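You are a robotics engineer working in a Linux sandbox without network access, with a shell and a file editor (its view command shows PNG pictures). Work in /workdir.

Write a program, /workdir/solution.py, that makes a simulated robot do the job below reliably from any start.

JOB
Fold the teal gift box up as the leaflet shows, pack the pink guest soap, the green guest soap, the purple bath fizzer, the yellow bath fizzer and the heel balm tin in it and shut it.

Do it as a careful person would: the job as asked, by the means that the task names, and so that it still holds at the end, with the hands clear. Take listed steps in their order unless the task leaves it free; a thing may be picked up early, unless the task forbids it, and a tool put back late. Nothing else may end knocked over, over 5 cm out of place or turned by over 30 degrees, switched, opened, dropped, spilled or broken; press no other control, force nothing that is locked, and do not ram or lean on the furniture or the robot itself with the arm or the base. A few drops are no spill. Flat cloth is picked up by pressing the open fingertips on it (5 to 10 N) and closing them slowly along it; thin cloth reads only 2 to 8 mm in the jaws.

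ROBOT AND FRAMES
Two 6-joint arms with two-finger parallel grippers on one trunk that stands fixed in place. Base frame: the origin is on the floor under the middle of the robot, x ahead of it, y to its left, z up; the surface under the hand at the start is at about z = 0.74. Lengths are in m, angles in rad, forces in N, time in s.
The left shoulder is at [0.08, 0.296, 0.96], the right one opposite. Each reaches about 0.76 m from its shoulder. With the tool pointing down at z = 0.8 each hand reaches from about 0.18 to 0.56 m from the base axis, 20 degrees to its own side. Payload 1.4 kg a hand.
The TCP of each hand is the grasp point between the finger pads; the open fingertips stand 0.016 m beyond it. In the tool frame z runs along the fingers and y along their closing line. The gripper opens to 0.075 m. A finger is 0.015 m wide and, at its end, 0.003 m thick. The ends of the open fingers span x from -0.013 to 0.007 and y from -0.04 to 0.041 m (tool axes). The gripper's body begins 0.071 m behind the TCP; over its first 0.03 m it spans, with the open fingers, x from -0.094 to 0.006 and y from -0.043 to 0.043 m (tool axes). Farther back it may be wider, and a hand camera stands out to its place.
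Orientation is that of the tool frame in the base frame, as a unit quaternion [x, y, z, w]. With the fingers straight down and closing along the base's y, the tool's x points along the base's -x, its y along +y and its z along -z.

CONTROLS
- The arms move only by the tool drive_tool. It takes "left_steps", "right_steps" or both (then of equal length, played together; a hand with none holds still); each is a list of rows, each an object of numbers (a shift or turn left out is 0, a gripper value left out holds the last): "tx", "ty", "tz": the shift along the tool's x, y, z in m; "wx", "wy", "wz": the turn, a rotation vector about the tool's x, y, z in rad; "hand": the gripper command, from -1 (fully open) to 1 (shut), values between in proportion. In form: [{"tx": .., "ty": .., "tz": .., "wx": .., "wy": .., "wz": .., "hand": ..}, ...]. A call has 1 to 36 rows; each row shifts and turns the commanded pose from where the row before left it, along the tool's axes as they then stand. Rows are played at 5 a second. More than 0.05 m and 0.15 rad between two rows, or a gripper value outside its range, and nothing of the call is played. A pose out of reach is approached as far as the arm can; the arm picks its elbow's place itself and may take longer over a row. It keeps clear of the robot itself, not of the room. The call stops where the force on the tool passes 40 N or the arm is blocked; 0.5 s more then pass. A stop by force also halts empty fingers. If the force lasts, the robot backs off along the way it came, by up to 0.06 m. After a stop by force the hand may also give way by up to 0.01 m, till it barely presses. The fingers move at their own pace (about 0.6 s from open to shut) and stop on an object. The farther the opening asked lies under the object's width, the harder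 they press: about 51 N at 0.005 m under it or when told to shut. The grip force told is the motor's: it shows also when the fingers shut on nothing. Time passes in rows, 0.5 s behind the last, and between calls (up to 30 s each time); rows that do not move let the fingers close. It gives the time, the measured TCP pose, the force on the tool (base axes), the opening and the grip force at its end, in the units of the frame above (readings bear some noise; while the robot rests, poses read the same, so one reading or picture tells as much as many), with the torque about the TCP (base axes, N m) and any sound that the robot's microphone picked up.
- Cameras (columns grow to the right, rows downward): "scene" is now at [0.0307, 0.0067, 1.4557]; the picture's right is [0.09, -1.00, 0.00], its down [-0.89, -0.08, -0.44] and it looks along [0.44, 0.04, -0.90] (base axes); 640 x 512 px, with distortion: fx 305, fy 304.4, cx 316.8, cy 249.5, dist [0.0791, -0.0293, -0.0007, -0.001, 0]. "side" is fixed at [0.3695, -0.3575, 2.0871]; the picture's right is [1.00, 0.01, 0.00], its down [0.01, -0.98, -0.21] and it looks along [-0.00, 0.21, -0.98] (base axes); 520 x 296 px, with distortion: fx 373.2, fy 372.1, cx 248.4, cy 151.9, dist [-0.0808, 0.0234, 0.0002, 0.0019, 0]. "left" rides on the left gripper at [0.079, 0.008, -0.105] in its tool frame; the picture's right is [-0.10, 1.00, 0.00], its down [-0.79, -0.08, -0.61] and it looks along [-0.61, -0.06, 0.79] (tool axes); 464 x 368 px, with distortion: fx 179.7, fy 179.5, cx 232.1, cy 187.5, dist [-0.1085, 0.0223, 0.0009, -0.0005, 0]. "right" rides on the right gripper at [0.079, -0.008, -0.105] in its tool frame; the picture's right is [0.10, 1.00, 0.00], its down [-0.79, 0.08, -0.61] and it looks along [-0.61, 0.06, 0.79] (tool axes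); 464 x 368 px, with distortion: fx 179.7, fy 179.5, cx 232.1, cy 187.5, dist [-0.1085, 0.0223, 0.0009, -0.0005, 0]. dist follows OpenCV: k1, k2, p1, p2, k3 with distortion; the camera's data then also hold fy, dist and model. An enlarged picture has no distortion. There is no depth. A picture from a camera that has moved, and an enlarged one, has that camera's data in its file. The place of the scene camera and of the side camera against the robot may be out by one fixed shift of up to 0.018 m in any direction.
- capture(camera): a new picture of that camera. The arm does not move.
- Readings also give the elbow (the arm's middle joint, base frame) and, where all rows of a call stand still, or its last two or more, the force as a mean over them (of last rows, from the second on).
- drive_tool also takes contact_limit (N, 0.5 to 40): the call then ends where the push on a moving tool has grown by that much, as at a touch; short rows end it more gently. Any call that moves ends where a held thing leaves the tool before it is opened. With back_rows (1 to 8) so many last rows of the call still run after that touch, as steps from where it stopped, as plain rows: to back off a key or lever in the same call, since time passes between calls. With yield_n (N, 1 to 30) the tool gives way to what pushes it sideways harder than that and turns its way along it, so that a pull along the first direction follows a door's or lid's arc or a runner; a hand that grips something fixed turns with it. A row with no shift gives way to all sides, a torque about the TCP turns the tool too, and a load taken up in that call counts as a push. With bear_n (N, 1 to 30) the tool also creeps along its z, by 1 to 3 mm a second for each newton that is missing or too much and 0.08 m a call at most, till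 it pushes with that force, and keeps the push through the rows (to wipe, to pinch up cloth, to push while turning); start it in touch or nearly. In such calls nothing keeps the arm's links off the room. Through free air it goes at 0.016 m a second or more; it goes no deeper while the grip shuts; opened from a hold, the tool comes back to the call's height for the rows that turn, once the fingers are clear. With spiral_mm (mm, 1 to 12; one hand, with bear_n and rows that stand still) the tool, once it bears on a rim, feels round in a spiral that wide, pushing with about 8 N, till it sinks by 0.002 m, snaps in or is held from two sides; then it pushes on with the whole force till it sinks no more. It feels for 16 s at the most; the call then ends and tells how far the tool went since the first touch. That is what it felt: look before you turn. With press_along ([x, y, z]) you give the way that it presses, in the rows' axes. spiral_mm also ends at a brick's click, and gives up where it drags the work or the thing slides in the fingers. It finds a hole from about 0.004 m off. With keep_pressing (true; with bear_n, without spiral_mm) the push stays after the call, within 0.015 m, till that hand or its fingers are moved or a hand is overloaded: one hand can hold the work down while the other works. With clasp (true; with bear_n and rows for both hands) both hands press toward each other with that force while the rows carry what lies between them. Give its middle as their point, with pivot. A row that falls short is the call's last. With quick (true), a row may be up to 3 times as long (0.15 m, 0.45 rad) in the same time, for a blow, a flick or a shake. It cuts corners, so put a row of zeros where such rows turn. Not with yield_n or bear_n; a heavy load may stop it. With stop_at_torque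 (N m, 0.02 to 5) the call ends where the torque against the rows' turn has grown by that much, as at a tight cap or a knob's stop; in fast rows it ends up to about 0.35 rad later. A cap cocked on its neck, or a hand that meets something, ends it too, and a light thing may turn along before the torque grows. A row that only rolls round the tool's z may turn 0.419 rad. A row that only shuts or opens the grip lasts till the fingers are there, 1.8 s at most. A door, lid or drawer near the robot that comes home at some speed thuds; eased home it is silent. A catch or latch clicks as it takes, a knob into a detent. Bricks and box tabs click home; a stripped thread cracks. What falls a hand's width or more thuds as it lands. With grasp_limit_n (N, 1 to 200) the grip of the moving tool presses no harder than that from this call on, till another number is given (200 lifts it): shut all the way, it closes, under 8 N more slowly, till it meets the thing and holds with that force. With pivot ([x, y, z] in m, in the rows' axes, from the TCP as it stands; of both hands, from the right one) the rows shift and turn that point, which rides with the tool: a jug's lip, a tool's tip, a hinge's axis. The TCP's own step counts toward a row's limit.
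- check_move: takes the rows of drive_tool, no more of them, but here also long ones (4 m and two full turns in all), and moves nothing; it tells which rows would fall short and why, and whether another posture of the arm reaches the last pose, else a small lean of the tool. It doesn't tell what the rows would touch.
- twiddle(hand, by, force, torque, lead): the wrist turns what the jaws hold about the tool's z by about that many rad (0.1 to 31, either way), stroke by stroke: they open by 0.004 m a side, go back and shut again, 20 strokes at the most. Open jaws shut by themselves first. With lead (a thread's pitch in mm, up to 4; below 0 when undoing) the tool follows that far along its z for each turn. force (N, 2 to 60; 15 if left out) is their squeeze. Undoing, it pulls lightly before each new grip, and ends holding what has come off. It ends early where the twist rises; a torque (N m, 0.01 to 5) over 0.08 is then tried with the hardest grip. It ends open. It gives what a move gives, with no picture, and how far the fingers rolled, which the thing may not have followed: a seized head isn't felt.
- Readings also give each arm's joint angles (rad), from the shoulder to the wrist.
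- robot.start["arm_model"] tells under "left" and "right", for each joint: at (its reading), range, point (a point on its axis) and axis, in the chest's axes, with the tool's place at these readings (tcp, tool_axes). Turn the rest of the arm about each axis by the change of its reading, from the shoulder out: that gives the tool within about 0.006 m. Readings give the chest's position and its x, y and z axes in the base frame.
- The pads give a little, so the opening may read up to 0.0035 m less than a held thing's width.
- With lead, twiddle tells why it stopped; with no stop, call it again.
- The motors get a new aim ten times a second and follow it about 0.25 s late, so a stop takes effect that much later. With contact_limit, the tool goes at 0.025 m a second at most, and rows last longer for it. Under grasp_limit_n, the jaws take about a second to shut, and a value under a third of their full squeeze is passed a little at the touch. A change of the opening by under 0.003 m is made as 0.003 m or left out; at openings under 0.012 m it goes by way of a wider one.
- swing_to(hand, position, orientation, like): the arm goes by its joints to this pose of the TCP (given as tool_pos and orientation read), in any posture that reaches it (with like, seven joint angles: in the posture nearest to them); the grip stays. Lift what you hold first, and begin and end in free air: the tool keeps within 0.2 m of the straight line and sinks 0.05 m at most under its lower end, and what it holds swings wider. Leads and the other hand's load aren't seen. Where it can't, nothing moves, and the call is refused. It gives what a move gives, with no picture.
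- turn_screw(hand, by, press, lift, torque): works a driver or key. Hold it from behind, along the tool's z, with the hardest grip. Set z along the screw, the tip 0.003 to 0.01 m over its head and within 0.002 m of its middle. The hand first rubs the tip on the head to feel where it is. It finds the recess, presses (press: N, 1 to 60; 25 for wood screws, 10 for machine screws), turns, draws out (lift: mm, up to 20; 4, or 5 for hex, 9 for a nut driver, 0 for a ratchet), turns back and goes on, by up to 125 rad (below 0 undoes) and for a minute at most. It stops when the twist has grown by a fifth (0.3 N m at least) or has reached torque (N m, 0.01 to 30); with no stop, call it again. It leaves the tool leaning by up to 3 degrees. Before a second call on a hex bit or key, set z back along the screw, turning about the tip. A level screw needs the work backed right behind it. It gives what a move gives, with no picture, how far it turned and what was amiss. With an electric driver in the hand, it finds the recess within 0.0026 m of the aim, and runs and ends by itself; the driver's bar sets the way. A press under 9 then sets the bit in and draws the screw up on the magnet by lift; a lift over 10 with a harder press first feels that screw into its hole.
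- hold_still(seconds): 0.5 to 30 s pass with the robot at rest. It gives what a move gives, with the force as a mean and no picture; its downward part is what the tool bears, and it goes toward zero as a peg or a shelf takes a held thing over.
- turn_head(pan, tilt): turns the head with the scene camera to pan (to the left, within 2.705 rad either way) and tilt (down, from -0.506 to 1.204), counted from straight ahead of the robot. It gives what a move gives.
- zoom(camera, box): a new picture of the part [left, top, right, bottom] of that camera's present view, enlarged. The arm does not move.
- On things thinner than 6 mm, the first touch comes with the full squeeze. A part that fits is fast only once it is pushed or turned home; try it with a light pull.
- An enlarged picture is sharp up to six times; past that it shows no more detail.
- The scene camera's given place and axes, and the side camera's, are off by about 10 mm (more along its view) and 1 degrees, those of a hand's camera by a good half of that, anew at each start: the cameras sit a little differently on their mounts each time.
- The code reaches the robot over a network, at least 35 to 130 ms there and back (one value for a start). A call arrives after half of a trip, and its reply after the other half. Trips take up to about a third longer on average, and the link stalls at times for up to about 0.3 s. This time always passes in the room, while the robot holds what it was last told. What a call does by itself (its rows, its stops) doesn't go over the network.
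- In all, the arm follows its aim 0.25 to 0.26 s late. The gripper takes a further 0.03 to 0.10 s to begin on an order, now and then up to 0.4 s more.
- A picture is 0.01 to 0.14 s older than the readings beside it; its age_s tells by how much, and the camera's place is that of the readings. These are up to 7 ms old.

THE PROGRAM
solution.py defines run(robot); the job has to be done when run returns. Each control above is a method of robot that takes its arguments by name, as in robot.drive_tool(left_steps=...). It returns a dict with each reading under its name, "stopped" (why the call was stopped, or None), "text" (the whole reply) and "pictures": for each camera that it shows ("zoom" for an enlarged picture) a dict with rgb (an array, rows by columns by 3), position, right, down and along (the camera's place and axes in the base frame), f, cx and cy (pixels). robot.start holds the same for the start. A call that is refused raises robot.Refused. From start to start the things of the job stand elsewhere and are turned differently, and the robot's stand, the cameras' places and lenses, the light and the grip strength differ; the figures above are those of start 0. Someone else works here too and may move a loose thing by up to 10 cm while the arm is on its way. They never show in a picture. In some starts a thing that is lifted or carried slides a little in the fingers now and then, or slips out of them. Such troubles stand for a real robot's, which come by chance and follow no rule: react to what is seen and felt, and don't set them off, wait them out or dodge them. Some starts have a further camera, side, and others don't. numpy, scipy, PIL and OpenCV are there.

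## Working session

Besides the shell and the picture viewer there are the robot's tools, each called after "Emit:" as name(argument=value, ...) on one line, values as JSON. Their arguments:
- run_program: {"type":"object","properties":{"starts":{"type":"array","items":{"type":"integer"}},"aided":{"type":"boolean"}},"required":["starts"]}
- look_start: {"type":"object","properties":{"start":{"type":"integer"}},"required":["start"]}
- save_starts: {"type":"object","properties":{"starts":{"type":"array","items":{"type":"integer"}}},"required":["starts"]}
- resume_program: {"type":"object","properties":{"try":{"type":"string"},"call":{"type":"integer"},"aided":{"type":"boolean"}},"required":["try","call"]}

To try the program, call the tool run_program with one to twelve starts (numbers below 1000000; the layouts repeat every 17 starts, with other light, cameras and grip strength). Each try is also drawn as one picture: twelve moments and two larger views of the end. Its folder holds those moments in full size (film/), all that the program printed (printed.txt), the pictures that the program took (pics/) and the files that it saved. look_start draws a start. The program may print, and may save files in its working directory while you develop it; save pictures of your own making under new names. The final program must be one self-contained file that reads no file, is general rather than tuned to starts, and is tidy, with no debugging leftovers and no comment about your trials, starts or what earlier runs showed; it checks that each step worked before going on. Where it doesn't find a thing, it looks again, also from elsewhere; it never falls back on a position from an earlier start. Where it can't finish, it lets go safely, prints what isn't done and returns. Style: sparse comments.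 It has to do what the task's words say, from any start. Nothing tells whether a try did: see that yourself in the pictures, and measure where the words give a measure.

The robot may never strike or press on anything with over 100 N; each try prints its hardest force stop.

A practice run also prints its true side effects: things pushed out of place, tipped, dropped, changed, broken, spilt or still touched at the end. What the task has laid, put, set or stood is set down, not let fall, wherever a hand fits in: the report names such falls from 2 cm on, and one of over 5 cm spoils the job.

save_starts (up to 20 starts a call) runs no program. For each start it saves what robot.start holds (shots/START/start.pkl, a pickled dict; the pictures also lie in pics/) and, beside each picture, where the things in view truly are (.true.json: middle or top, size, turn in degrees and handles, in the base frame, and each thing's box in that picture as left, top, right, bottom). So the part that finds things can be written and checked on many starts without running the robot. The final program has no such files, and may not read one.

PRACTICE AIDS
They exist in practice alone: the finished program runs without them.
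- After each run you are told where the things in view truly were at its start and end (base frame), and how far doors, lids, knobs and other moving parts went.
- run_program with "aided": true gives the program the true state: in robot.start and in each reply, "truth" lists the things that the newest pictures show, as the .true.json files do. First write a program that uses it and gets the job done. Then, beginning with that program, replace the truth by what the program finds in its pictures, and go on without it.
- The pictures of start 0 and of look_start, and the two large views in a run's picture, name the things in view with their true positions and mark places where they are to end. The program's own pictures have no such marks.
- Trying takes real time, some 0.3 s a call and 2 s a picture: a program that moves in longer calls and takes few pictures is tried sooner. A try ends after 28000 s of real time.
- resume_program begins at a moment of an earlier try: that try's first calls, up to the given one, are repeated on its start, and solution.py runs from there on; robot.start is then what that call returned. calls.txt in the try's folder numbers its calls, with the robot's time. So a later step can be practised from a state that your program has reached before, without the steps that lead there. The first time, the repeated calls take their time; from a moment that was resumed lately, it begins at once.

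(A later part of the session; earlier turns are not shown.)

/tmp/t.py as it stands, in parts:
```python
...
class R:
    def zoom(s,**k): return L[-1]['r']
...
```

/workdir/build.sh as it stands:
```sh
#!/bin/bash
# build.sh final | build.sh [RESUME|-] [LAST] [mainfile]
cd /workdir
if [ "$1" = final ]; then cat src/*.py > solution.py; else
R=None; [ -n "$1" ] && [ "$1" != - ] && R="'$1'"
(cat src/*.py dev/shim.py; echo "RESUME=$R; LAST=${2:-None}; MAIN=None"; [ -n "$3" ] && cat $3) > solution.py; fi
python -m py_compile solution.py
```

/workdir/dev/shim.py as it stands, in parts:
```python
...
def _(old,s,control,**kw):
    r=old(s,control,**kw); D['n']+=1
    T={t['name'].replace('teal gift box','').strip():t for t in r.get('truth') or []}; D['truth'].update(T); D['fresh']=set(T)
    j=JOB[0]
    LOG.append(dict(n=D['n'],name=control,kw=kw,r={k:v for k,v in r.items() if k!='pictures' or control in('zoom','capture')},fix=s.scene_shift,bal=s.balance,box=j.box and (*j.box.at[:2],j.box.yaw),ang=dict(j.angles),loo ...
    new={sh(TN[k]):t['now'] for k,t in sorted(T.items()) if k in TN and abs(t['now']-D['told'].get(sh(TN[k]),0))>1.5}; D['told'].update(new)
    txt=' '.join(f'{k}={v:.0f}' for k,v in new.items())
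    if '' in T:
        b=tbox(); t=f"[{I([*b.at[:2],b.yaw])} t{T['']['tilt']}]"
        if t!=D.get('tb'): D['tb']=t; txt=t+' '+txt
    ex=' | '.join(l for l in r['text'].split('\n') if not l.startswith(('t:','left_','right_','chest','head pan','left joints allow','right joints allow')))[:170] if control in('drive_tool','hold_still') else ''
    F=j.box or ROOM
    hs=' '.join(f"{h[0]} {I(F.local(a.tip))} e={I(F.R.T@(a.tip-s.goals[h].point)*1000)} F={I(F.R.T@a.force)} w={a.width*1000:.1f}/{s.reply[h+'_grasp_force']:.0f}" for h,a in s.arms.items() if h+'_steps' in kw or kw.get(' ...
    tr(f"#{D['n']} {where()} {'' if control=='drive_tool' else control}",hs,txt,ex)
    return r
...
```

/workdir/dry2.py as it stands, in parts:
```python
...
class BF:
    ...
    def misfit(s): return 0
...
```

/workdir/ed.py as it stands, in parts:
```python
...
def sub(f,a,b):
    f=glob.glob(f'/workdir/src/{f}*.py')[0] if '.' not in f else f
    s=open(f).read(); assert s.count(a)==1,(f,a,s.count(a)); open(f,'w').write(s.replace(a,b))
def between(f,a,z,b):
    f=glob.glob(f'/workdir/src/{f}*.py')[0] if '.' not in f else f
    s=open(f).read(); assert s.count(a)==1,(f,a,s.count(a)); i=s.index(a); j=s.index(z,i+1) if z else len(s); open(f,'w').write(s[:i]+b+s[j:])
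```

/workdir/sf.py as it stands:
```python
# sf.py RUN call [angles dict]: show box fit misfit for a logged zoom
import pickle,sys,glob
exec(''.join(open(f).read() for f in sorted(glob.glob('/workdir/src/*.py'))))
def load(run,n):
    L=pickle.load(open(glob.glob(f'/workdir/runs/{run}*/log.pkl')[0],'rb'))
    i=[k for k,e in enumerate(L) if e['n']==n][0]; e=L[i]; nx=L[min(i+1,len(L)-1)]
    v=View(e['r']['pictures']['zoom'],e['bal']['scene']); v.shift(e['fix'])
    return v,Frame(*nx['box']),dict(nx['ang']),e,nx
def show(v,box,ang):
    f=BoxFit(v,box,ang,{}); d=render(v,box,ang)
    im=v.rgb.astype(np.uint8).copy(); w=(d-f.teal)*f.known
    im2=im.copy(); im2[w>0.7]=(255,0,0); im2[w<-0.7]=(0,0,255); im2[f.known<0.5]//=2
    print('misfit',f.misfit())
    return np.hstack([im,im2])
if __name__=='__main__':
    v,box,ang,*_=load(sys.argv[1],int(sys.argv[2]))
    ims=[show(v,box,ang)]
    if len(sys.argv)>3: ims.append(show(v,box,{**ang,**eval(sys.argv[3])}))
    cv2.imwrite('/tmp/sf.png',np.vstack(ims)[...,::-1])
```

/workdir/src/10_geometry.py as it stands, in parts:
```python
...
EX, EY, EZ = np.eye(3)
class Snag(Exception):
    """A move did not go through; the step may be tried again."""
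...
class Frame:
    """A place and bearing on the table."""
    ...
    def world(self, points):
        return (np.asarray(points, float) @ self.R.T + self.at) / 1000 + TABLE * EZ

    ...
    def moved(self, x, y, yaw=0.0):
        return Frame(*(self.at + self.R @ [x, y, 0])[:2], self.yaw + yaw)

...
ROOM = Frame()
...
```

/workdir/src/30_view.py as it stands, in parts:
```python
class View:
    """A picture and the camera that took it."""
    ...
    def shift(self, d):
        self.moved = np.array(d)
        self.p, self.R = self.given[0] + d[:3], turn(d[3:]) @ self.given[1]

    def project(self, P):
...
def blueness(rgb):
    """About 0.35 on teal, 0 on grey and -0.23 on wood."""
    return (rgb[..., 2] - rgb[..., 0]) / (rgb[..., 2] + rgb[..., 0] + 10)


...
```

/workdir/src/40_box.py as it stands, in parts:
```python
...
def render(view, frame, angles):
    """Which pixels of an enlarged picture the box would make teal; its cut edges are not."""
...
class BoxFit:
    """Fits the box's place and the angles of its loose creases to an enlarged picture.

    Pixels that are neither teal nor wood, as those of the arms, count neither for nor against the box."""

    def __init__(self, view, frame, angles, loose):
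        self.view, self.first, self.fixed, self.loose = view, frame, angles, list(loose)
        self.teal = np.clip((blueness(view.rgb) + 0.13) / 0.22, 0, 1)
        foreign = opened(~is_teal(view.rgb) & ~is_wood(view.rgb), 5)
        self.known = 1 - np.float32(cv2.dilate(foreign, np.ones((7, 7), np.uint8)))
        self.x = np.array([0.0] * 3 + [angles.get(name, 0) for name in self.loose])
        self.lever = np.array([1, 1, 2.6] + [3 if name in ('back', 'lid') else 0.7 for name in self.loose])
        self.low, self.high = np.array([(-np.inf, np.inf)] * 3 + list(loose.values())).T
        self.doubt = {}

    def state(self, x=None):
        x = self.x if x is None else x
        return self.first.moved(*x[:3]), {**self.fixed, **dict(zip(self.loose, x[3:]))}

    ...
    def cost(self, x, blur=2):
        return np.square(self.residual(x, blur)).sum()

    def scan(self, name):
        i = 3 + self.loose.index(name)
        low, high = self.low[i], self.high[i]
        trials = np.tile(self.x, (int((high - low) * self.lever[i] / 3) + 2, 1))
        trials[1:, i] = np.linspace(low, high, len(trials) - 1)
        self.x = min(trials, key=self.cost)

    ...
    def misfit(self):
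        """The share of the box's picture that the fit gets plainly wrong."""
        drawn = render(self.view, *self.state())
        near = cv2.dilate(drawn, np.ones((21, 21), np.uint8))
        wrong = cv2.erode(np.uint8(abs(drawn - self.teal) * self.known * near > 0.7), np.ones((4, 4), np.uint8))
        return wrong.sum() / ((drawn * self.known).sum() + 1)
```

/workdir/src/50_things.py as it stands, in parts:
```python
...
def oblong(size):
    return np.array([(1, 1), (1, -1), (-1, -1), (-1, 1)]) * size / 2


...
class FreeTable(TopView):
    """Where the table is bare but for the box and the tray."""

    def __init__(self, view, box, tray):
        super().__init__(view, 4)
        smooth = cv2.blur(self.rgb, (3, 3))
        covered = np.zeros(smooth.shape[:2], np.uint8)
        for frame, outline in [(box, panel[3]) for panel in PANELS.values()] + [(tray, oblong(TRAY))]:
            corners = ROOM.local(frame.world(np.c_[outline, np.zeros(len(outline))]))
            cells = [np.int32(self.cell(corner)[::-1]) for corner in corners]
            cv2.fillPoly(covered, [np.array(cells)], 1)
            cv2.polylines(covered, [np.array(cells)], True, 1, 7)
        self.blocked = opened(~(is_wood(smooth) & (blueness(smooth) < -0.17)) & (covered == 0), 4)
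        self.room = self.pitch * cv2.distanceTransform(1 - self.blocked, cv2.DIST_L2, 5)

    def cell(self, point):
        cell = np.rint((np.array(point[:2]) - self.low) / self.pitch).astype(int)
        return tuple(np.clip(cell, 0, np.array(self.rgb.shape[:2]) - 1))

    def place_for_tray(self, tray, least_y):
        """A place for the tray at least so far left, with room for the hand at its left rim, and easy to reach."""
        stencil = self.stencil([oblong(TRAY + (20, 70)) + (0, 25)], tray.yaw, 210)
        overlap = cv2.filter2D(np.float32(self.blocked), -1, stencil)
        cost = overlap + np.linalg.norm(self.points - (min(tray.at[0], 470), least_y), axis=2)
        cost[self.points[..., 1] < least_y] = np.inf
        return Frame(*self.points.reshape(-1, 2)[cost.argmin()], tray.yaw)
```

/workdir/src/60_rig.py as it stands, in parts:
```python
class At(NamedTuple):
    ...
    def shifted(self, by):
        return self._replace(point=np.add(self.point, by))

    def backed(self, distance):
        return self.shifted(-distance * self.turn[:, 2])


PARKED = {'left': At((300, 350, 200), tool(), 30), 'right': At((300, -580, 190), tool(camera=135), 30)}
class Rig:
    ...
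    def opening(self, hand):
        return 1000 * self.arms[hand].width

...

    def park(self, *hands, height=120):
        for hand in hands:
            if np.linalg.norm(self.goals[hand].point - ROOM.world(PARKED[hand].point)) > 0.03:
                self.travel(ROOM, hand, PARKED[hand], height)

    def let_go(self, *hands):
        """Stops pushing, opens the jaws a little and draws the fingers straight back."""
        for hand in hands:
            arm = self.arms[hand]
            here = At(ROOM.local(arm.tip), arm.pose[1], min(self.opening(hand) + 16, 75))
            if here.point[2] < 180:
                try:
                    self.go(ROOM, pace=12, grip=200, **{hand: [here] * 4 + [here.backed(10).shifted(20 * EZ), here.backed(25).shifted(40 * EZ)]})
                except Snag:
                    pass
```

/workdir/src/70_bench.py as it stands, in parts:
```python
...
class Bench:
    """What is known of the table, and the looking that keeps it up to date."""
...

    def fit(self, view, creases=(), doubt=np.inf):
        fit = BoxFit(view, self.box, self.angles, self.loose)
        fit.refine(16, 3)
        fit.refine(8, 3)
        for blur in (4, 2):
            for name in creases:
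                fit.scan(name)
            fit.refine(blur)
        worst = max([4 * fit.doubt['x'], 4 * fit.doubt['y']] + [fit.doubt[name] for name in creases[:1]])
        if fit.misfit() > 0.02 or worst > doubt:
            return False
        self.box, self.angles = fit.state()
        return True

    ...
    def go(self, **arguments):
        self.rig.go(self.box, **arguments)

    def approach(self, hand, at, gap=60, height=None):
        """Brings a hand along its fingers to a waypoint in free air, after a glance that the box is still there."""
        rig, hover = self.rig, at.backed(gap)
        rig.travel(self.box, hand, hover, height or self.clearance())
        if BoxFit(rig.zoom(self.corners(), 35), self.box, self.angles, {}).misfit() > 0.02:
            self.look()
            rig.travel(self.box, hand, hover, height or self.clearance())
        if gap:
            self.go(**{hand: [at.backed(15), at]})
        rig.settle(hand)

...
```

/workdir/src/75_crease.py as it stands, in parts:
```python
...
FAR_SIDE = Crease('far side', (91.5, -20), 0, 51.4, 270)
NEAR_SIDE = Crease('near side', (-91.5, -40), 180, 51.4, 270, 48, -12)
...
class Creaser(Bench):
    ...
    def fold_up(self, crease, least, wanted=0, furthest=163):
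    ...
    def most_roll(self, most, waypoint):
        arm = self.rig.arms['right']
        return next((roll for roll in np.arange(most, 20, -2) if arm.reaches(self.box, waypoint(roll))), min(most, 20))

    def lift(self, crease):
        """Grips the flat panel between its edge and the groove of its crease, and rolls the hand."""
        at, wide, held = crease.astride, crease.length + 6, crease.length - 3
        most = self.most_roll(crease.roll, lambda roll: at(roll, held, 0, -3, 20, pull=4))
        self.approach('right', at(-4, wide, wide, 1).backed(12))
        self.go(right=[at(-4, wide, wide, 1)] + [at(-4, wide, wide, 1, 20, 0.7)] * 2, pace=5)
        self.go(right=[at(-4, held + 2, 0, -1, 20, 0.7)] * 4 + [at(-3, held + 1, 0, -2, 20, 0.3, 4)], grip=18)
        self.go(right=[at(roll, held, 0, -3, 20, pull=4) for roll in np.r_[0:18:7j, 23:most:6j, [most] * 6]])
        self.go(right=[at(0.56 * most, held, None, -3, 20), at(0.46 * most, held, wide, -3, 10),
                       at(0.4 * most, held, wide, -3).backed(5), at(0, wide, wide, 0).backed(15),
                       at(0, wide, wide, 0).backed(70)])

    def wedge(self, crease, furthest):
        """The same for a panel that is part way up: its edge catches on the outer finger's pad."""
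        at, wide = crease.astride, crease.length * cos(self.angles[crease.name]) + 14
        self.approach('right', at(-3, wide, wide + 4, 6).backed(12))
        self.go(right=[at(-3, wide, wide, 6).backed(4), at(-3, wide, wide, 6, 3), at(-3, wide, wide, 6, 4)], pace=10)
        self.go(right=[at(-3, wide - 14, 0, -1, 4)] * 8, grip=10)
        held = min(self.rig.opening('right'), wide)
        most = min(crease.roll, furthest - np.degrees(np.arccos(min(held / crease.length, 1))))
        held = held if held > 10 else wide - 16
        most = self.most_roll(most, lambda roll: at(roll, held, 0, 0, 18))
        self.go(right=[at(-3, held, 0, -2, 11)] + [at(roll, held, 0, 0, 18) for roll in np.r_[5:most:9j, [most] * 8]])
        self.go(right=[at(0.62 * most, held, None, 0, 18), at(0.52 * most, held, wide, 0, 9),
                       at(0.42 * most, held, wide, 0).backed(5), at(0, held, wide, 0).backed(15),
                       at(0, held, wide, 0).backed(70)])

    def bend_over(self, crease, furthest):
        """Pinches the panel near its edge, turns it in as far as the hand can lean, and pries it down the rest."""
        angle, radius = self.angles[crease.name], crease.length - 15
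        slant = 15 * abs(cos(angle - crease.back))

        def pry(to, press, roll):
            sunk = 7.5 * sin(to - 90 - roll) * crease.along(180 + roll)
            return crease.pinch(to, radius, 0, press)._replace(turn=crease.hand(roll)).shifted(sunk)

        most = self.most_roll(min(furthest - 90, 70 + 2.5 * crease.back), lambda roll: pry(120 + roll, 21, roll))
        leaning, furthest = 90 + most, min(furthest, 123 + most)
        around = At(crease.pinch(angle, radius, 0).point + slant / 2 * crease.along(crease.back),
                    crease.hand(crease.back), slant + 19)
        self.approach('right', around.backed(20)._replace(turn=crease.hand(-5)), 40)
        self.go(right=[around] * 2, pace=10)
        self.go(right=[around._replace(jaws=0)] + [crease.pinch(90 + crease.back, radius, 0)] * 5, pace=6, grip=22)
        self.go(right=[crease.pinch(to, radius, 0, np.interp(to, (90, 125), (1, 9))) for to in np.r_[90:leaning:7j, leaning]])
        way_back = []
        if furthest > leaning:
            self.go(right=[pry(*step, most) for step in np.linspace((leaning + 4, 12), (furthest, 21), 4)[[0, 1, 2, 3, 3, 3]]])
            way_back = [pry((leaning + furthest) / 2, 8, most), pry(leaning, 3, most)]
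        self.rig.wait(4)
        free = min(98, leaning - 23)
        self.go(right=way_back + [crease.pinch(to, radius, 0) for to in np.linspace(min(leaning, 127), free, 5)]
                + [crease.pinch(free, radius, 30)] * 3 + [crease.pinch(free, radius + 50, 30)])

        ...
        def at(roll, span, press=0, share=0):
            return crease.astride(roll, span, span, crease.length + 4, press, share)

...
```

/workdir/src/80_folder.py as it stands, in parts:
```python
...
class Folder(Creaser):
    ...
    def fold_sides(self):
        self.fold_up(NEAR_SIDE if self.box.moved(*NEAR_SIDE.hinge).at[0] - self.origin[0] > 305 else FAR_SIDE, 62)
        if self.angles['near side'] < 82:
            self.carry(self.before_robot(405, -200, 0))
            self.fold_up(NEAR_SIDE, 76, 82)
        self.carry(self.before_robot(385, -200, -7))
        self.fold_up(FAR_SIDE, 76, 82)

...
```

```bash
cd /workdir; python - <<'E'
s=open('dev/shim.py').read()
s=s.replace("'right joints allow')","'right joints allow','stops so far')")
open('dev/shim.py','w').write(s)
E
cat > tv.sh <<'E'
#!/bin/bash
# tv.sh RUN from to [width] : trace between marks without the approach lines
sed -n "/^MARK $2 /,/^MARK $3 /p" runs/$1/trace.txt | sed 's/stops so far: [0-9]*, the hardest at [0-9]* N//; s/moved\[[^]]*\] //; s/ d=[0-9.]*//' | grep -v "approach\|zoom  *$\|hold_still  *$" | cut -c1-${4:-140}
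E
chmod +x tv.sh; ./tv.sh 090_start3 6 7 | grep "fit\|=[0-9]* *$" | sed 's/e=[^ ]* F=[^ ]* //; s/fbe[0-9/?]* nbe[0-9/?]* //; s/err\[[^]]*\] //' | head -70
```

```text
#302 lift  r 101,-227,22 w=38.9/16 fw=58 
#303 lift  r 111,-225,69 w=48.5/0 [379,-200,-3 t0] fw=21 
   fit 404,-224,-3 mis=0.000 fw17/21
#310 wedge  r 111,-226,10 w=30.4/8 fw=29 
#311 wedge  r 97,-226,26 w=28.7/12 fw=88 
#312 wedge  r 102,-224,69 w=54.8/0 [377,-198,-3 t0] fw=46 
   fit 401,-222,-4 mis=0.000 fw40/46
#320 bend_over  r 94,-225,32 w=2.3/22 [378,-196,-3 t0] fw=79 
#321 bend_over  r 71,-227,24 w=2.3/23 fw=136 
#322 bend_over  r 63,-226,13 w=5.6/28 fw=151 
#323 bend_over hold_still  fw=162 
#324 bend_over  r 77,-223,76 w=30.4/0 [381,-198,-4 t0] fw=94 
   fit 407,-222,-4 mis=0.000 fw94
   fit 412,-194,7 mis=0.000 fw93?
#341 lift  r -103,-226,22 w=39.3/15 nw=47 
#342 lift  r -111,-225,72 w=49.2/0 nw=21 
   fit 410,-193,7 mis=0.003 fw93 nw22
#349 wedge  r -107,-226,5 w=37.0/6 nw=22 
#350 wedge  r -100,-226,21 w=36.6/11 nw=67 
#351 wedge  r -105,-225,72 w=53.5/0 [386,-169,7 t0] nw=34 
   fit 411,-193,7 mis=0.003 fw94 nw35
#359 wedge  r -96,-227,5 w=5.0/2 [381,-170,7 t0] nw=80 
#360 wedge  r -96,-228,13 w=16.5/12 [383,-170,7 t0] nw=107 
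#361 wedge  r -103,-225,72 w=49.5/0 [383,-168,7 t0] nw=58 
   fit 408,-193,7 mis=0.004 fw94 nw59
#368 bend_over  r -91,-225,30 w=2.6/24 [384,-168,7 t0] nw=77 
#369 bend_over  r -67,-227,25 w=2.6/24 [385,-169,7 t0] nw=128 
#370 bend_over  r -64,-226,23 w=3.3/24 nw=135 
#372 bend_over  r -76,-225,76 w=29.4/0 [382,-167,7 t0] nw=79 
   fit 407,-191,7 mis=0.009 fw94 nw78
#383 flatten  r -63,-226,21 w=59.1/0 nw=98 
#384 flatten  r -55,-226,21 w=43.9/0 nw=120 
#385 flatten  r -51,-226,17 w=31.0/0 nw=142 
#386 flatten  r -48,-227,13 w=21.5/0 nw=161 
#387 flatten  r -47,-227,10 w=17.8/0 nw=172 
#390 flatten  r -69,-226,16 w=71.6/0 [381,-167,7 t0] nw=102 
   fit 407,-191,7 mis=0.000 fw95 nw102
#400 lift  r -30,-303,25 w=38.3/16 [382,-170,7 t0] flap=58 
#401 lift  r -36,-311,71 w=51.5/0 [381,-168,7 t0] flap=26 
   fit 407,-193,7 mis=0.000 fw94 nw101 flap18/26
#409 wedge  r -33,-310,7 w=33.3/7 [381,-170,7 t0] flap=30 
#410 wedge  r -30,-297,23 w=32.7/10 flap=88 
#411 wedge  r -35,-302,73 w=57.8/0 [381,-166,7 t0] flap=46 
   fit 407,-190,7 mis=0.000 fw95 nw101 flap39/46
#418 bend_over  r -33,-292,33 w=2.3/31 [379,-165,7 t0] flap=79 
#419 bend_over  r -32,-280,33 w=2.3/31 [378,-165,7 t0] flap=102 
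#421 bend_over  r -35,-299,78 w=30.4/0 [378,-163,7 t0] flap=59 
   fit 403,-188,7 mis=0.000 fw94 nw102 flap60
#427 slide  r 93,-21,27 w=2.3/24 [379,-162,7 t6] fs=91 
   fit 422,-108,0 mis=0.000 fw94? nw102 flap60?
```

```bash
cd /workdir; grep learn runs/090_start6/trace.txt | head -10 | cut -c1-120; cat src/20_arm.py
```

```text
   learn [ -2.8 -17.5   5.   -1.4  -0.1   1.7] [ 0. -0.  0. -0.  0.  0.]
   learn [-2.1  2.6 -3.4 -0.1  0.2 -0.2] [-0.   0.1 -0.2  0.  -0.  -0.1]
   learn [-1.3 -0.8 -1.8  0.3 -0.1 -0.1] [-0.1 -0.1 -0.3  0.  -0.  -0. ]
   learn [-3.5 -2.6  0.4 -4.5] [-0.   0.1  0.  -0.1]
   learn [-0.4 -1.2 -1.2  0.2 -0.  -0. ] [-0.3 -0.6 -0.4  0.1 -0.  -0.1]
   learn [ 0.3 -1.5  0.4 -0.1 -0.2  0.1] [ 0.1 -0.9  0.3 -0.1 -0.1  0. ]
   learn [ 0.9 -0.4 -0.2  0.3 -0.1  0. ] [ 0.6 -0.2 -0.1  0.1 -0.1  0. ]
   learn [-16.6  -9.2  -4.1   2.9  -4.   -5.5] [-0. -0. -0.  0. -0. -0.]
   learn [-0.4 -8.8  3.   0.1 -1.1  0.5] [-0.  -0.3  0.1  0.  -0.1  0.1]
   learn [-1.3  4.5 -0.6  0.2 -0.9  0. ] [-0.7  0.2 -1.  -0.  -0.3  0. ]


class Arm(Chain):
    """One arm, with a model of how far its hand truly is from where it is read.

    The error is linear in joint offsets, a shift and lean of the arm's foot, sag under its own
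    weight, link lengths, and the seat of the hand camera."""

    MASSES = np.array([1.47, 0.98, 0.47, 0.40, 0.65])
    STIFFNESS = np.array([80.0, 80.0, 80.0, 10.0, 10.0, 10.0])
    FLEX = np.array([0.0025, 0.0011, 0.0014, 0.005, 0.006, 0.003])
    BULGES = ((0.087, 0, -0.117), 0.048), ((-0.046, 0, -0.169), 0.08)
    TRUNK_CORNER = 0.148, 0.848
    OWN = 17
    strain = np.zeros(6)

    def __init__(self, name, start):
        super().__init__(start['arm_model'][name], np.array(start['chest position']))
        self.name = name
        self.shoulder = self.points[0].copy()
        self.forget()
        self.update(start)
        self.aim = self.read

    def forget(self):
        self.info = np.eye(self.OWN + 6)
        self.sum = np.zeros(self.OWN + 6)
        self.sum[11:15] = 1.0
        self.error = self.sum.copy()

    def update(self, reply):
        h = self.name
        self.read = (np.array(reply[h + '_tool_pos']), Rot.from_quat(reply[h + '_orientation']).as_matrix())
        self.q = np.array(reply[h + '_joint angles'])[self.keep]
        self.force = np.array(reply.get(h + '_mean force', reply[h + '_contact_force']))
        self.width = reply[h + '_grip_width']

    def basis(self, q):
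        p, R, P, A = self.forward(q)
        centres = np.array([(P[1] + P[2]) / 2, (P[2] + P[3]) / 2, P[4], P[5], p + R @ [-0.04, 0, -0.08]])
        weights = np.outer(self.MASSES, [0, 0, -9.81])
        load = [np.cross(centres[j - 1:] - P[j], weights[j - 1:]).sum(0) @ A[j] for j in range(1, 5)]
        J = np.vstack([np.cross(A, p - P).T, A.T])
        E = np.eye(3)
        return np.c_[0.03 * J,
                     np.vstack([E * [0.03, 0.03, 0.015], 0 * E]),
                     0.02 * np.vstack([np.cross(E, p - P[0]).T, E])[:, :2],
                     J[:, 1:5] * load * [0.0008, 0.001, 0.003, 0.003],
                     0.004 * np.vstack([np.c_[P[2] - P[1], P[3] - P[2]], np.zeros((3, 2))])]

    def offset(self, q):
        d = self.basis(q) @ self.error[:self.OWN]
        return d[:3], turn(d[3:])

    @property
    def pose(self):
        """Where the TCP truly is."""
        d, D = self.offset(self.q)
        (at, Q), (to, S) = self.forward(self.q)[:2], self.forward(self.q - self.strain)[:2]
        return self.read[0] + d + to - at, S @ Q.T @ D @ self.read[1]

    @property
    def tip(self):
        p, R = self.pose
        return p + R @ TIP

    def aim_for(self, p, R, q, push=None, point=TIP):
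        """The command that truly brings the TCP to this pose and makes the tip push with this force,
        the joint angles there and the shortfall."""
        for _ in range(2):
            d, D = self.offset(q)
            aim = p - d, D.T @ R
            q, miss = self.inverse(*aim, q)
        self.strain = np.zeros(6)
        if push is not None and np.any(push):
            at, Q, P, A = self.forward(q)
            torque = np.cross(A, at + Q @ point - P) @ push
            self.strain = torque * self.FLEX
            to, S = self.forward(q + torque / self.STIFFNESS + self.strain)[:2]
            aim = aim[0] + to - at, S @ Q.T @ aim[1]
        return aim, q, miss

    def reaches(self, frame, at):
        """Whether the arm gets there with some reach to spare and with the hand off the trunk."""
        R, strain = frame.R @ at.turn, self.strain
        p = frame.world(at.point) - R @ TIP
        (aim, S), q, _ = self.aim_for(p, R, self.at, frame.R @ at.push, TIP + at.finger / 1000 * EY)
        miss = self.aim_for(p + 0.015 * unit((p - self.shoulder) * (1, 1, 0)), R, q)[2]
        self.strain = strain
        return miss < 0.001 and all(np.linalg.norm(np.maximum((aim + S @ middle)[::2] - self.TRUNK_CORNER, 0)) > radius
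                                    for middle, radius in self.BULGES)

    def compliance(self, point):
        p, R, P, A = self.forward(self.q)
        J = np.cross(A, p + R @ point - P).T
        return J * (1 / self.STIFFNESS + self.FLEX) @ J.T

    def step_to(self, pose):
        p, R = self.aim
        return np.r_[R.T @ (pose[0] - p), rotvec(R.T @ pose[1])]

    def row(self, step, jaws=None):
        """The row of drive_tool for this step, which from now on counts as made."""
        p, R = self.aim
        self.aim = p + R @ step[:3], R @ turn(step[3:])
        row = dict(zip(('tx', 'ty', 'tz', 'wx', 'wy', 'wz'), map(float, step)))
        return row if jaws is None else {**row, 'hand': float(np.clip(1 - jaws / 37.5, -1, 1))}

    def camera_basis(self, view):
        p, R = self.read
        B = self.basis(self.q)
        B[:3] += np.cross(B[3:].T, view.given[0] - p).T
        return np.c_[B, np.block([[0.005 * R, 0 * R], [0 * R, 0.011 * R]])]

    def place_camera(self, view):
        view.shift(self.camera_basis(view) @ self.error)

    def learn(self, A, y, cov):
        W = np.linalg.inv(cov)
        self.info += A.T @ W @ A
        self.sum += A.T @ W @ y
        self.error = np.linalg.solve(self.info, self.sum)

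    def learn_seat(self, view, pixels):
        """Takes in where the hand camera sees the tips of its own open fingers."""
        p, R = self.read
        corners = p + np.array([[0.0062, s * (self.width / 2 + 0.0013), 0.0157] for s in (-1, 1)]) @ R.T
        seat = self.camera_basis(view)
        seat[:, :self.OWN] = 0

        def seen(e):
            view.shift(seat @ e)
            return view.project(corners)[0].ravel()

        e = np.zeros(len(self.error))
        for _ in range(3):
            A = np.array([(seen(e + 0.01 * d) - seen(e)) / 0.01 for d in np.eye(len(e))]).T
            y = pixels.ravel() - seen(e) + A @ e
            e = np.linalg.solve(A.T @ A + 0.2 * np.eye(len(e)), A.T @ y)
        self.learn(A, y, np.eye(4) * (view.f / 900) ** 2)
```

```bash
cd /workdir; cat > /tmp/a.py <<'E'
from sf import *
for run,n,name in (('090_start1',147,'far side'),('090_start1',156,'far side'),('090_start3',313,'far wing'),('090_start3',402,'flap'),('090_start3',412,'flap')):
    v,box,ang,*_=load(run,n)
    f=BoxFit(v,box,ang,{name:(0,100)})
    c=np.array([f.cost(np.array([0,0,0,a])) for a in range(0,70,5)])
    print(name,round(ang[name]),np.round(c/c.min(),2))
E
PYTHONPATH=. python /tmp/a.py
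```

```text
Traceback (most recent call last):
  File "/tmp/a.py", line 1, in <module>
    from sf import *
  File "/workdir/sf.py", line 3, in <module>
    exec(''.join(open(f).read() for f in sorted(glob.glob('/workdir/src/*.py'))))
    ~~~~^^^^^^^^^^^^^^^^^^^^^^^^^^^^^^^^^^^^^^^^^^^^^^^^^^^^^^^^^^^^^^^^^^^^^^^^^
  File "<string>", line 8, in <module>
ModuleNotFoundError: No module named 'cv2'
```

```bash
cd /workdir; cp /tmp/a.py a_.py; python a_.py; grep -n "learn\|calibrate capture" runs/090_start6/trace.txt | head -16 | cut -c1-50
```

```text
far side 19 [8.67 5.13 2.63 1.24 1.   1.24 1.54 1.85 1.84 1.62 1.97 2.61 4.34 7.49]
far side 24 [8.06 4.94 2.77 1.65 1.07 1.   1.25 1.23 1.05 1.04 1.24 2.21 4.11 7.23]
far wing 40 [1.06 1.03 1.02 1.01 1.01 1.01 1.01 1.   1.   1.   1.01 1.02 1.05 1.08]
flap 18 [1.09 1.04 1.02 1.   1.   1.01 1.02 1.03 1.03 1.03 1.04 1.05 1.07 1.1 ]
flap 39 [1.1  1.07 1.04 1.02 1.01 1.01 1.01 1.   1.   1.   1.   1.01 1.03 1.06]
9:#8 calibrate capture   
10:   learn [ -2.8 -17.5   5.   -1.4  -0.1   1.7] 
14:#12 calibrate capture   
15:   learn [-2.1  2.6 -3.4 -0.1  0.2 -0.2] [-0.  
19:#16 calibrate capture   
20:   learn [-1.3 -0.8 -1.8  0.3 -0.1 -0.1] [-0.1 
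22:   learn [-3.5 -2.6  0.4 -4.5] [-0.   0.1  0.  
25:#20 calibrate capture   
26:   learn [-0.4 -1.2 -1.2  0.2 -0.  -0. ] [-0.3 
29:#23 calibrate capture   
30:   learn [ 0.3 -1.5  0.4 -0.1 -0.2  0.1] [ 0.1 
33:#26 calibrate capture   
34:   learn [ 0.9 -0.4 -0.2  0.3 -0.1  0. ] [ 0.6 
40:#31 calibrate capture   
41:   learn [-16.6  -9.2  -4.1   2.9  -4.   -5.5] 
45:#35 calibrate capture   
```

```bash
cd /workdir; for s in 6 1 3; do echo $s; grep learn runs/090_start$s/trace.txt | tail -7 | cut -c9-120; done
```

```text
6
 [-1.3  4.5 -0.6  0.2 -0.9  0. ] [-0.7  0.2 -1.  -0.  -0.3  0. ]
 [ 2.   7.9 11.9 11.8] [ 0.  -0.1  0.2  0.1]
 [-1.3 -1.5 -0.6 -0.2  0.  -0.2] [-0.7 -0.6 -0.1 -0.1 -0.  -0.1]
 [-4.3  3.9  2.6 -0.4  0.3 -0.4] [-2.6  3.3  2.7 -0.4  0.2 -0.4]
 [-0.4  1.1 -0.3 -0.2  0.1 -0. ] [-0.2  0.6 -0.1 -0.1  0.1 -0. ]
 [ 0.4 -0.9 -1.2 -0.  -0.2 -0.1] [ 0.1 -0.7 -0.9  0.  -0.2 -0.1]
 [ 0.7  2.6  0.1 -0.  -0.2  0.2] [ 0.5  1.9  0.1  0.  -0.2  0.2]
1
 [-8.   3.3 -4.9 -0.2 -0.1  0.2] [-1.  -0.1 -0.6 -0.  -0.2  0.1]
 [-2.3  4.6  2.6  3.8] [-0.   0.1  0.1 -0.1]
 [ 1.1 -1.7 -0.8 -0.2  0.2  0.1] [ 0.8 -0.9 -0.  -0.   0.2  0.1]
 [-1.8  3.5 -0.4 -0.   0.4  0.1] [-0.4  0.7  0.6 -0.2  0.2  0. ]
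 [-1.5  2.3 -0.6 -0.  -0.6 -0. ] [-1.1  1.6 -0.2 -0.1 -0.4 -0.1]
 [ 1.6 -1.6 -1.1 -0.4  0.1 -0.1] [ 1.1 -1.  -0.6 -0.3  0.1 -0. ]
 [ 0.8  2.8  0.4 -0.2 -0.2  0.1] [ 0.6  1.8  0.4 -0.1 -0.1  0.1]
3
 [-1.  -0.2 -0.3  1.  -0.1  0.3] [-0.3 -0.1  0.1  0.1 -0.1  0.2]
 [-3.3  4.1  2.4  4. ] [-0.   0.   0.1 -0. ]
 [ 3.5 -2.  -2.4 -0.   0.1 -0.2] [ 2.  -0.7 -1.2  0.1  0.2  0. ]
 [-0.1 -0.1 -0.4  0.3  0.5 -0. ] [ 0.2 -0.1  0.1  0.   0.2 -0. ]
 [ 1.1  1.8  0.   0.1 -0.3  0.2] [ 0.8  1.6  0.  -0.  -0.1  0.1]
 [ 0.5 -3.7 -0.8  0.2 -0.4 -0.5] [-0.3 -2.5 -0.4  0.2 -0.3 -0.4]
 [0.9 1.6 0.8 0.3 0.  0.3] [0.7 1.3 0.6 0.2 0.  0.2]
```

```bash
cd /workdir; cat ed.py; cat > e_.py <<'E'
from ed import *
sub('40','''    Pixels that are neither teal nor wood, as those of the arms, count neither for nor against the box."""

    def __init__(self, view, frame, angles, loose):''','''    Pixels that are neither teal nor wood, as those of the arms, count neither for nor against the box; nor do decoys."""

    def __init__(self, view, frame, angles, loose, decoys=0):''')
sub('40','''np.float32(cv2.dilate(foreign, np.ones''','''np.float32(cv2.dilate(foreign | decoys, np.ones''')
sub('40','''    def scan(self, name):
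''','''    def scan(self, name):
        """Tries a crease all through its range; of two angles that look alike, the expected one wins."""
''')
sub('40','''self.x = min(trials, key=self.cost)''','''self.x = min(trials, key=lambda x: self.cost(x) + 0.1 * abs(x[i] - trials[0, i]))''')
sub('40','''        """The share of the box's picture that the fit gets plainly wrong."""
        drawn = render(self.view, *self.state())
        near = cv2.dilate(drawn, np.ones((21, 21), np.uint8))
''','''        """The share of the box's picture that the fit gets plainly wrong, leaving out where the treats come to lie."""
        frame, angles = self.state()
        drawn = render(self.view, frame, angles)
        near = cv2.dilate(drawn, np.ones((21, 21), np.uint8))
        cv2.fillConvexPoly(near, np.int32(self.view.project(frame.world(np.c_[oblong((165, 140)), [15] * 4]))[0]), 0)
''')
sub('50','''    """Where the table is bare but for the box and the tray."""''','''    """Where the table is bare but for the box and the tray, and where other teal things are, as on the leaflet."""''')
sub('50','''cv2.DIST_L2, 5)
''','''cv2.DIST_L2, 5)
        self.teal = cv2.dilate(np.uint8((blueness(self.rgb) > 0.1) & (covered == 0)), np.ones((5, 5), np.uint8)) & self.blocked

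    def decoys(self, view):
        corners = ROOM.world(np.c_[oblong(200) + (400, 0), np.zeros(4)])
        cells = (1000 * corners[:, :2] - self.low)[:, ::-1] / self.pitch
        warp = cv2.getPerspectiveTransform(np.float32(cells), np.float32(view.project(corners)[0]))
        return cv2.warpPerspective(self.teal, warp, view.rgb.shape[1::-1])
''')
sub('70','''    def fit(self, view, creases=(), doubt=np.inf):
        fit = BoxFit(view, self.box, self.angles, self.loose)
''','''    def compare(self, view):
        return BoxFit(view, self.box, self.angles, self.loose, self.table.decoys(view) if self.table else 0)

    def fit(self, view, creases=(), doubt=np.inf):
        fit = self.compare(view)
''')
sub('70','''BoxFit(rig.zoom(self.corners(), 35), self.box, self.angles, {}).misfit()''','''self.compare(rig.zoom(self.corners(), 35)).misfit()''')
between('60','''            if here.point[2] < 180:''',None,'''            rise = np.clip(170 - here.point[2], 0, 40) * EZ
            try:
                if not self.parked(hand):
                    self.go(ROOM, pace=12, grip=200, **{hand: [here] * 4 + [here.backed(10).shifted(rise / 2), here.backed(25).shifted(rise)]})
            except Snag:
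                pass
''')
sub('60','''    def park(self, *hands, height=120):
        for hand in hands:
            if np.linalg.norm(self.goals[hand].point - ROOM.world(PARKED[hand].point)) > 0.03:
''','''    def parked(self, hand):
        return np.linalg.norm(self.goals[hand].point - ROOM.world(PARKED[hand].point)) < 0.03

    def park(self, *hands, height=120):
        for hand in hands:
            if not self.parked(hand):
''')
sub('75','''[at(-4, wide, wide, 1, 20, 0.7)] * 2, pace=5)''','''[at(-4, wide, wide, 1, 20, 0.7)] * 2, pace=3)''')
sub('75','''        self.go(right=[at(-3, wide, wide, 6).backed(4), at(-3, wide, wide, 6, 3), at(-3, wide, wide, 6, 4)], pace=10)''',
'''        self.go(right=[at(-3, wide, wide, 6, press) for press in (0, 1.5, 3, 4)], pace=3)''')
sub('75','''        most = min(crease.roll, furthest - np.degrees(np.arccos(min(held / crease.length, 1))))
        held = held if held > 10 else wide - 16
        most = self.most_roll(most, lambda roll: at(roll, held, 0, 0, 18))
''','''        caught = np.degrees(np.arccos(min(held / crease.length, 1)))
        held = held if held > 10 else wide - 16
        most = self.most_roll(min(crease.roll, furthest - caught), lambda roll: at(roll, held, 0, 0, 18))
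        self.angles[crease.name] = max(self.angles[crease.name], 0.6 * (caught + most - 20))
''')
sub('75','''min(furthest - 90, 70 + 2.5 * crease.back)''','''min(furthest - 90, crease.roll - 6, 45)''')
sub('75','''* 5, pace=6, grip=22)
''','''* 5, pace=6, grip=22)
        if self.rig.opening('right') < 1:
            self.angles[crease.name] = 0
            raise Snag('the panel is not in the jaws')
''')
sub('80','''        self.fold_up(NEAR_SIDE if self.box.moved(*NEAR_SIDE.hinge).at[0] - self.origin[0] > 305 else FAR_SIDE, 62)
''','''        ahead = self.box.moved(*NEAR_SIDE.hinge).at[0] - self.origin[0]
        self.fold_up(NEAR_SIDE._replace(back=np.interp(ahead, (340, 400), (-12, -30))) if ahead > 305 else FAR_SIDE, 62)
''')
E
python e_.py; ./build.sh; cat dry2.py | head -40; python dry2.py 6 9 12 2>&1 | tail -30
```

```text
import glob
def sub(f,a,b):
    f=glob.glob(f'/workdir/src/{f}*.py')[0] if '.' not in f else f
    s=open(f).read(); assert s.count(a)==1,(f,a,s.count(a)); open(f,'w').write(s.replace(a,b))
def between(f,a,z,b):
    f=glob.glob(f'/workdir/src/{f}*.py')[0] if '.' not in f else f
    s=open(f).read(); assert s.count(a)==1,(f,a,s.count(a)); i=s.index(a); j=s.index(z,i+1) if z else len(s); open(f,'w').write(s[:i]+b+s[j:])
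"""dry2.py [layouts]: whole job on the fake robot"""
from dry import *
import json,glob
def truth(k):
    T={}
    for f in glob.glob(f'/workdir/shots/{k}/pics/*.true.json'):
        d=json.load(open(f)); d=d if isinstance(d,list) else d.get('things',d)
        T.update({t['name']:t for t in d})
    return T
Fr=lambda t,o=0:Frame(t['centre'][0]*1000,t['centre'][1]*1000,(t.get('yaw',0)+o+90)%180-90)
Bench.look=lambda s,*r:None; Bench.fit=lambda s,*a:False; Rig.zoom=lambda s,*a:None
class BF:
    def __init__(s,*a):pass
    def misfit(s): return 0
G['BoxFit']=BF
def after(name,f):
    old=getattr(Job,name)
    def _g(s,*a): r=old(s,*a); f(s,*a); return r
    setattr(Job,name,_g)
after('lift',lambda s,c:s.angles.update({c.name:22}))
after('wedge',lambda s,c,f:s.angles.update({c.name:45}))
after('bend_over',lambda s,c,f:s.angles.update({c.name:85 if f>120 else 60}))
after('flatten',lambda s,c:s.angles.update({c.name:100}))
after('turn_ear',lambda s,sx,sy,e:s.angles.update({f"{'far' if sx>0 else 'near'} {'front' if sy>0 else 'back'} ear":82}))
after('nudge_ear',lambda s,sx:s.angles.update({f"{'far' if sx>0 else 'near'} back ear":85}))
after('roll_over',lambda s:setattr(s.rig,'clicks',2))
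after('press_lid',lambda s:s.angles.update(lid=92))
after('put',lambda s,t,l:s.spots.update({t:s.box.moved(*t.place)}))
Job.check_hold=lambda s,t:None; Rig.hand_view=lambda s,h:None; G['find_treat']=lambda v,t,n,r:JOB[0].spots[t]
Rig.opening=lambda s,h:40 if h=='right' else 8
Job.find_treats=lambda s,*a:s.rig.park('left',height=95)
_m=Job.most_roll
def _mr(s,m,w):
    r=_m(s,m,w)
    if r<m: print(f'{where2()}{m:.0f}>{r:.0f}',end=' ')
    return r
Job.most_roll=_mr
def find_tray(s,near):
    new=Frame(*(2*near-s.tray.at[:2]),s.tray.yaw)
    for t in TREATS:
    for name,step in j.steps()[1:]: step()
                                    ~~~~^^
  File "/workdir/solution.py", line 1203, in fold_sides
    self.fold_up(NEAR_SIDE._replace(back=np.interp(ahead, (340, 400), (-12, -30))) if ahead > 305 else FAR_SIDE, 62)
    ~~~~~~~~~~~~^^^^^^^^^^^^^^^^^^^^^^^^^^^^^^^^^^^^^^^^^^^^^^^^^^^^^^^^^^^^^^^^^^^^^^^^^^^^^^^^^^^^^^^^^^^^^^^^^^^^
  File "/workdir/solution.py", line 1081, in fold_up
    self.persist(f'the {crease.name} does not stay up', lambda: self.angles[crease.name] >= least, stroke, span, tries=8)
    ~~~~~~~~~~~~^^^^^^^^^^^^^^^^^^^^^^^^^^^^^^^^^^^^^^^^^^^^^^^^^^^^^^^^^^^^^^^^^^^^^^^^^^^^^^^^^^^^^^^^^^^^^^^^^^^^^^^^^
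  File "/workdir/solution.py", line 1023, in persist
    attempt()
    ~~~~~~~^^
  File "/workdir/solution.py", line 1074, in stroke
    self.lift(crease)
    ~~~~~~~~~^^^^^^^^
  File "/workdir/dry2.py", line 18, in _g
    def _g(s,*a): r=old(s,*a); f(s,*a); return r
                    ~~~^^^^^^
  File "/workdir/solution.py", line 1092, in lift
    self.approach('right', at(-4, wide, wide, 1).backed(12))
    ~~~~~~~~~~~~~^^^^^^^^^^^^^^^^^^^^^^^^^^^^^^^^^^^^^^^^^^^
  File "/workdir/solution.py", line 1006, in approach
    if self.compare(rig.zoom(self.corners(), 35)).misfit() > 0.02:
       ~~~~~~~~~~~~^^^^^^^^^^^^^^^^^^^^^^^^^^^^^^
  File "/workdir/solution.py", line 939, in compare
    return BoxFit(view, self.box, self.angles, self.loose, self.table.decoys(view) if self.table else 0)
                                                           ~~~~~~~~~~~~~~~~~^^^^^^
  File "/workdir/solution.py", line 661, in decoys
    warp = cv2.getPerspectiveTransform(np.float32(cells), np.float32(view.project(corners)[0]))
                                                                     ^^^^^^^^^^^^
AttributeError: 'NoneType' object has no attribute 'project'
```

```bash
cd /workdir; python - <<'E'
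from ed import *
sub('75','min(furthest - 90, crease.roll - 6, 45)','min(furthest - 90, 45)')
sub('dry2.py',"G['BoxFit']=BF","G['BoxFit']=BF; Bench.compare=lambda s,v:BF()")
E
./build.sh; python dry2.py 6 9 12 2>&1 | tail -30 | cut -c1-400
cat > a_.py <<'E'
from sf import *
L=pickle.load(open('runs/090_start3/log.pkl','rb'))
e=[e for e in L if e['name']=='capture' and e['kw']['camera']=='scene' and e['n']<62][-1]
sc=View(e['r']['pictures']['scene'],e['bal']['scene']); sc.shift(e['fix'])
T=FreeTable(sc,Frame(*e['box']),Frame(405,105,0))
v,box,ang,*_=load('090_start3',551); ang['far wing']=94
d=T.decoys(v); f=BoxFit(v,box,ang,{},d); print(f.misfit())
im=v.rgb.astype(np.uint8); im[d>0]//=3; cv2.imwrite('/tmp/sf.png',cv2.resize(im[...,::-1],None,fx=.6,fy=.6))
v,box,ang,*_=load('090_start1',156); f=BoxFit(v,box,ang,{'far side':(0,100)})
print([round(f.cost(np.array([0,0,0,a]))) for a in range(0,70,5)])
E
python a_.py
```

```text
lift:ns48>30 bend_over:ns45>21 bend_over:nw45>37 6 492,179,0 698s 
lift:ns48>34 bend_over:ns45>23 bend_over:nw45>37 9 492,229,0 699s 
lift:ns48>40 wedge:ns48>38 bend_over:ns45>31 bend_over:nw45>37 12 492,79,0 742s 
0.0
[257, 157, 88, 53, 34, 32, 40, 39, 33, 33, 39, 70, 131, 230]
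```

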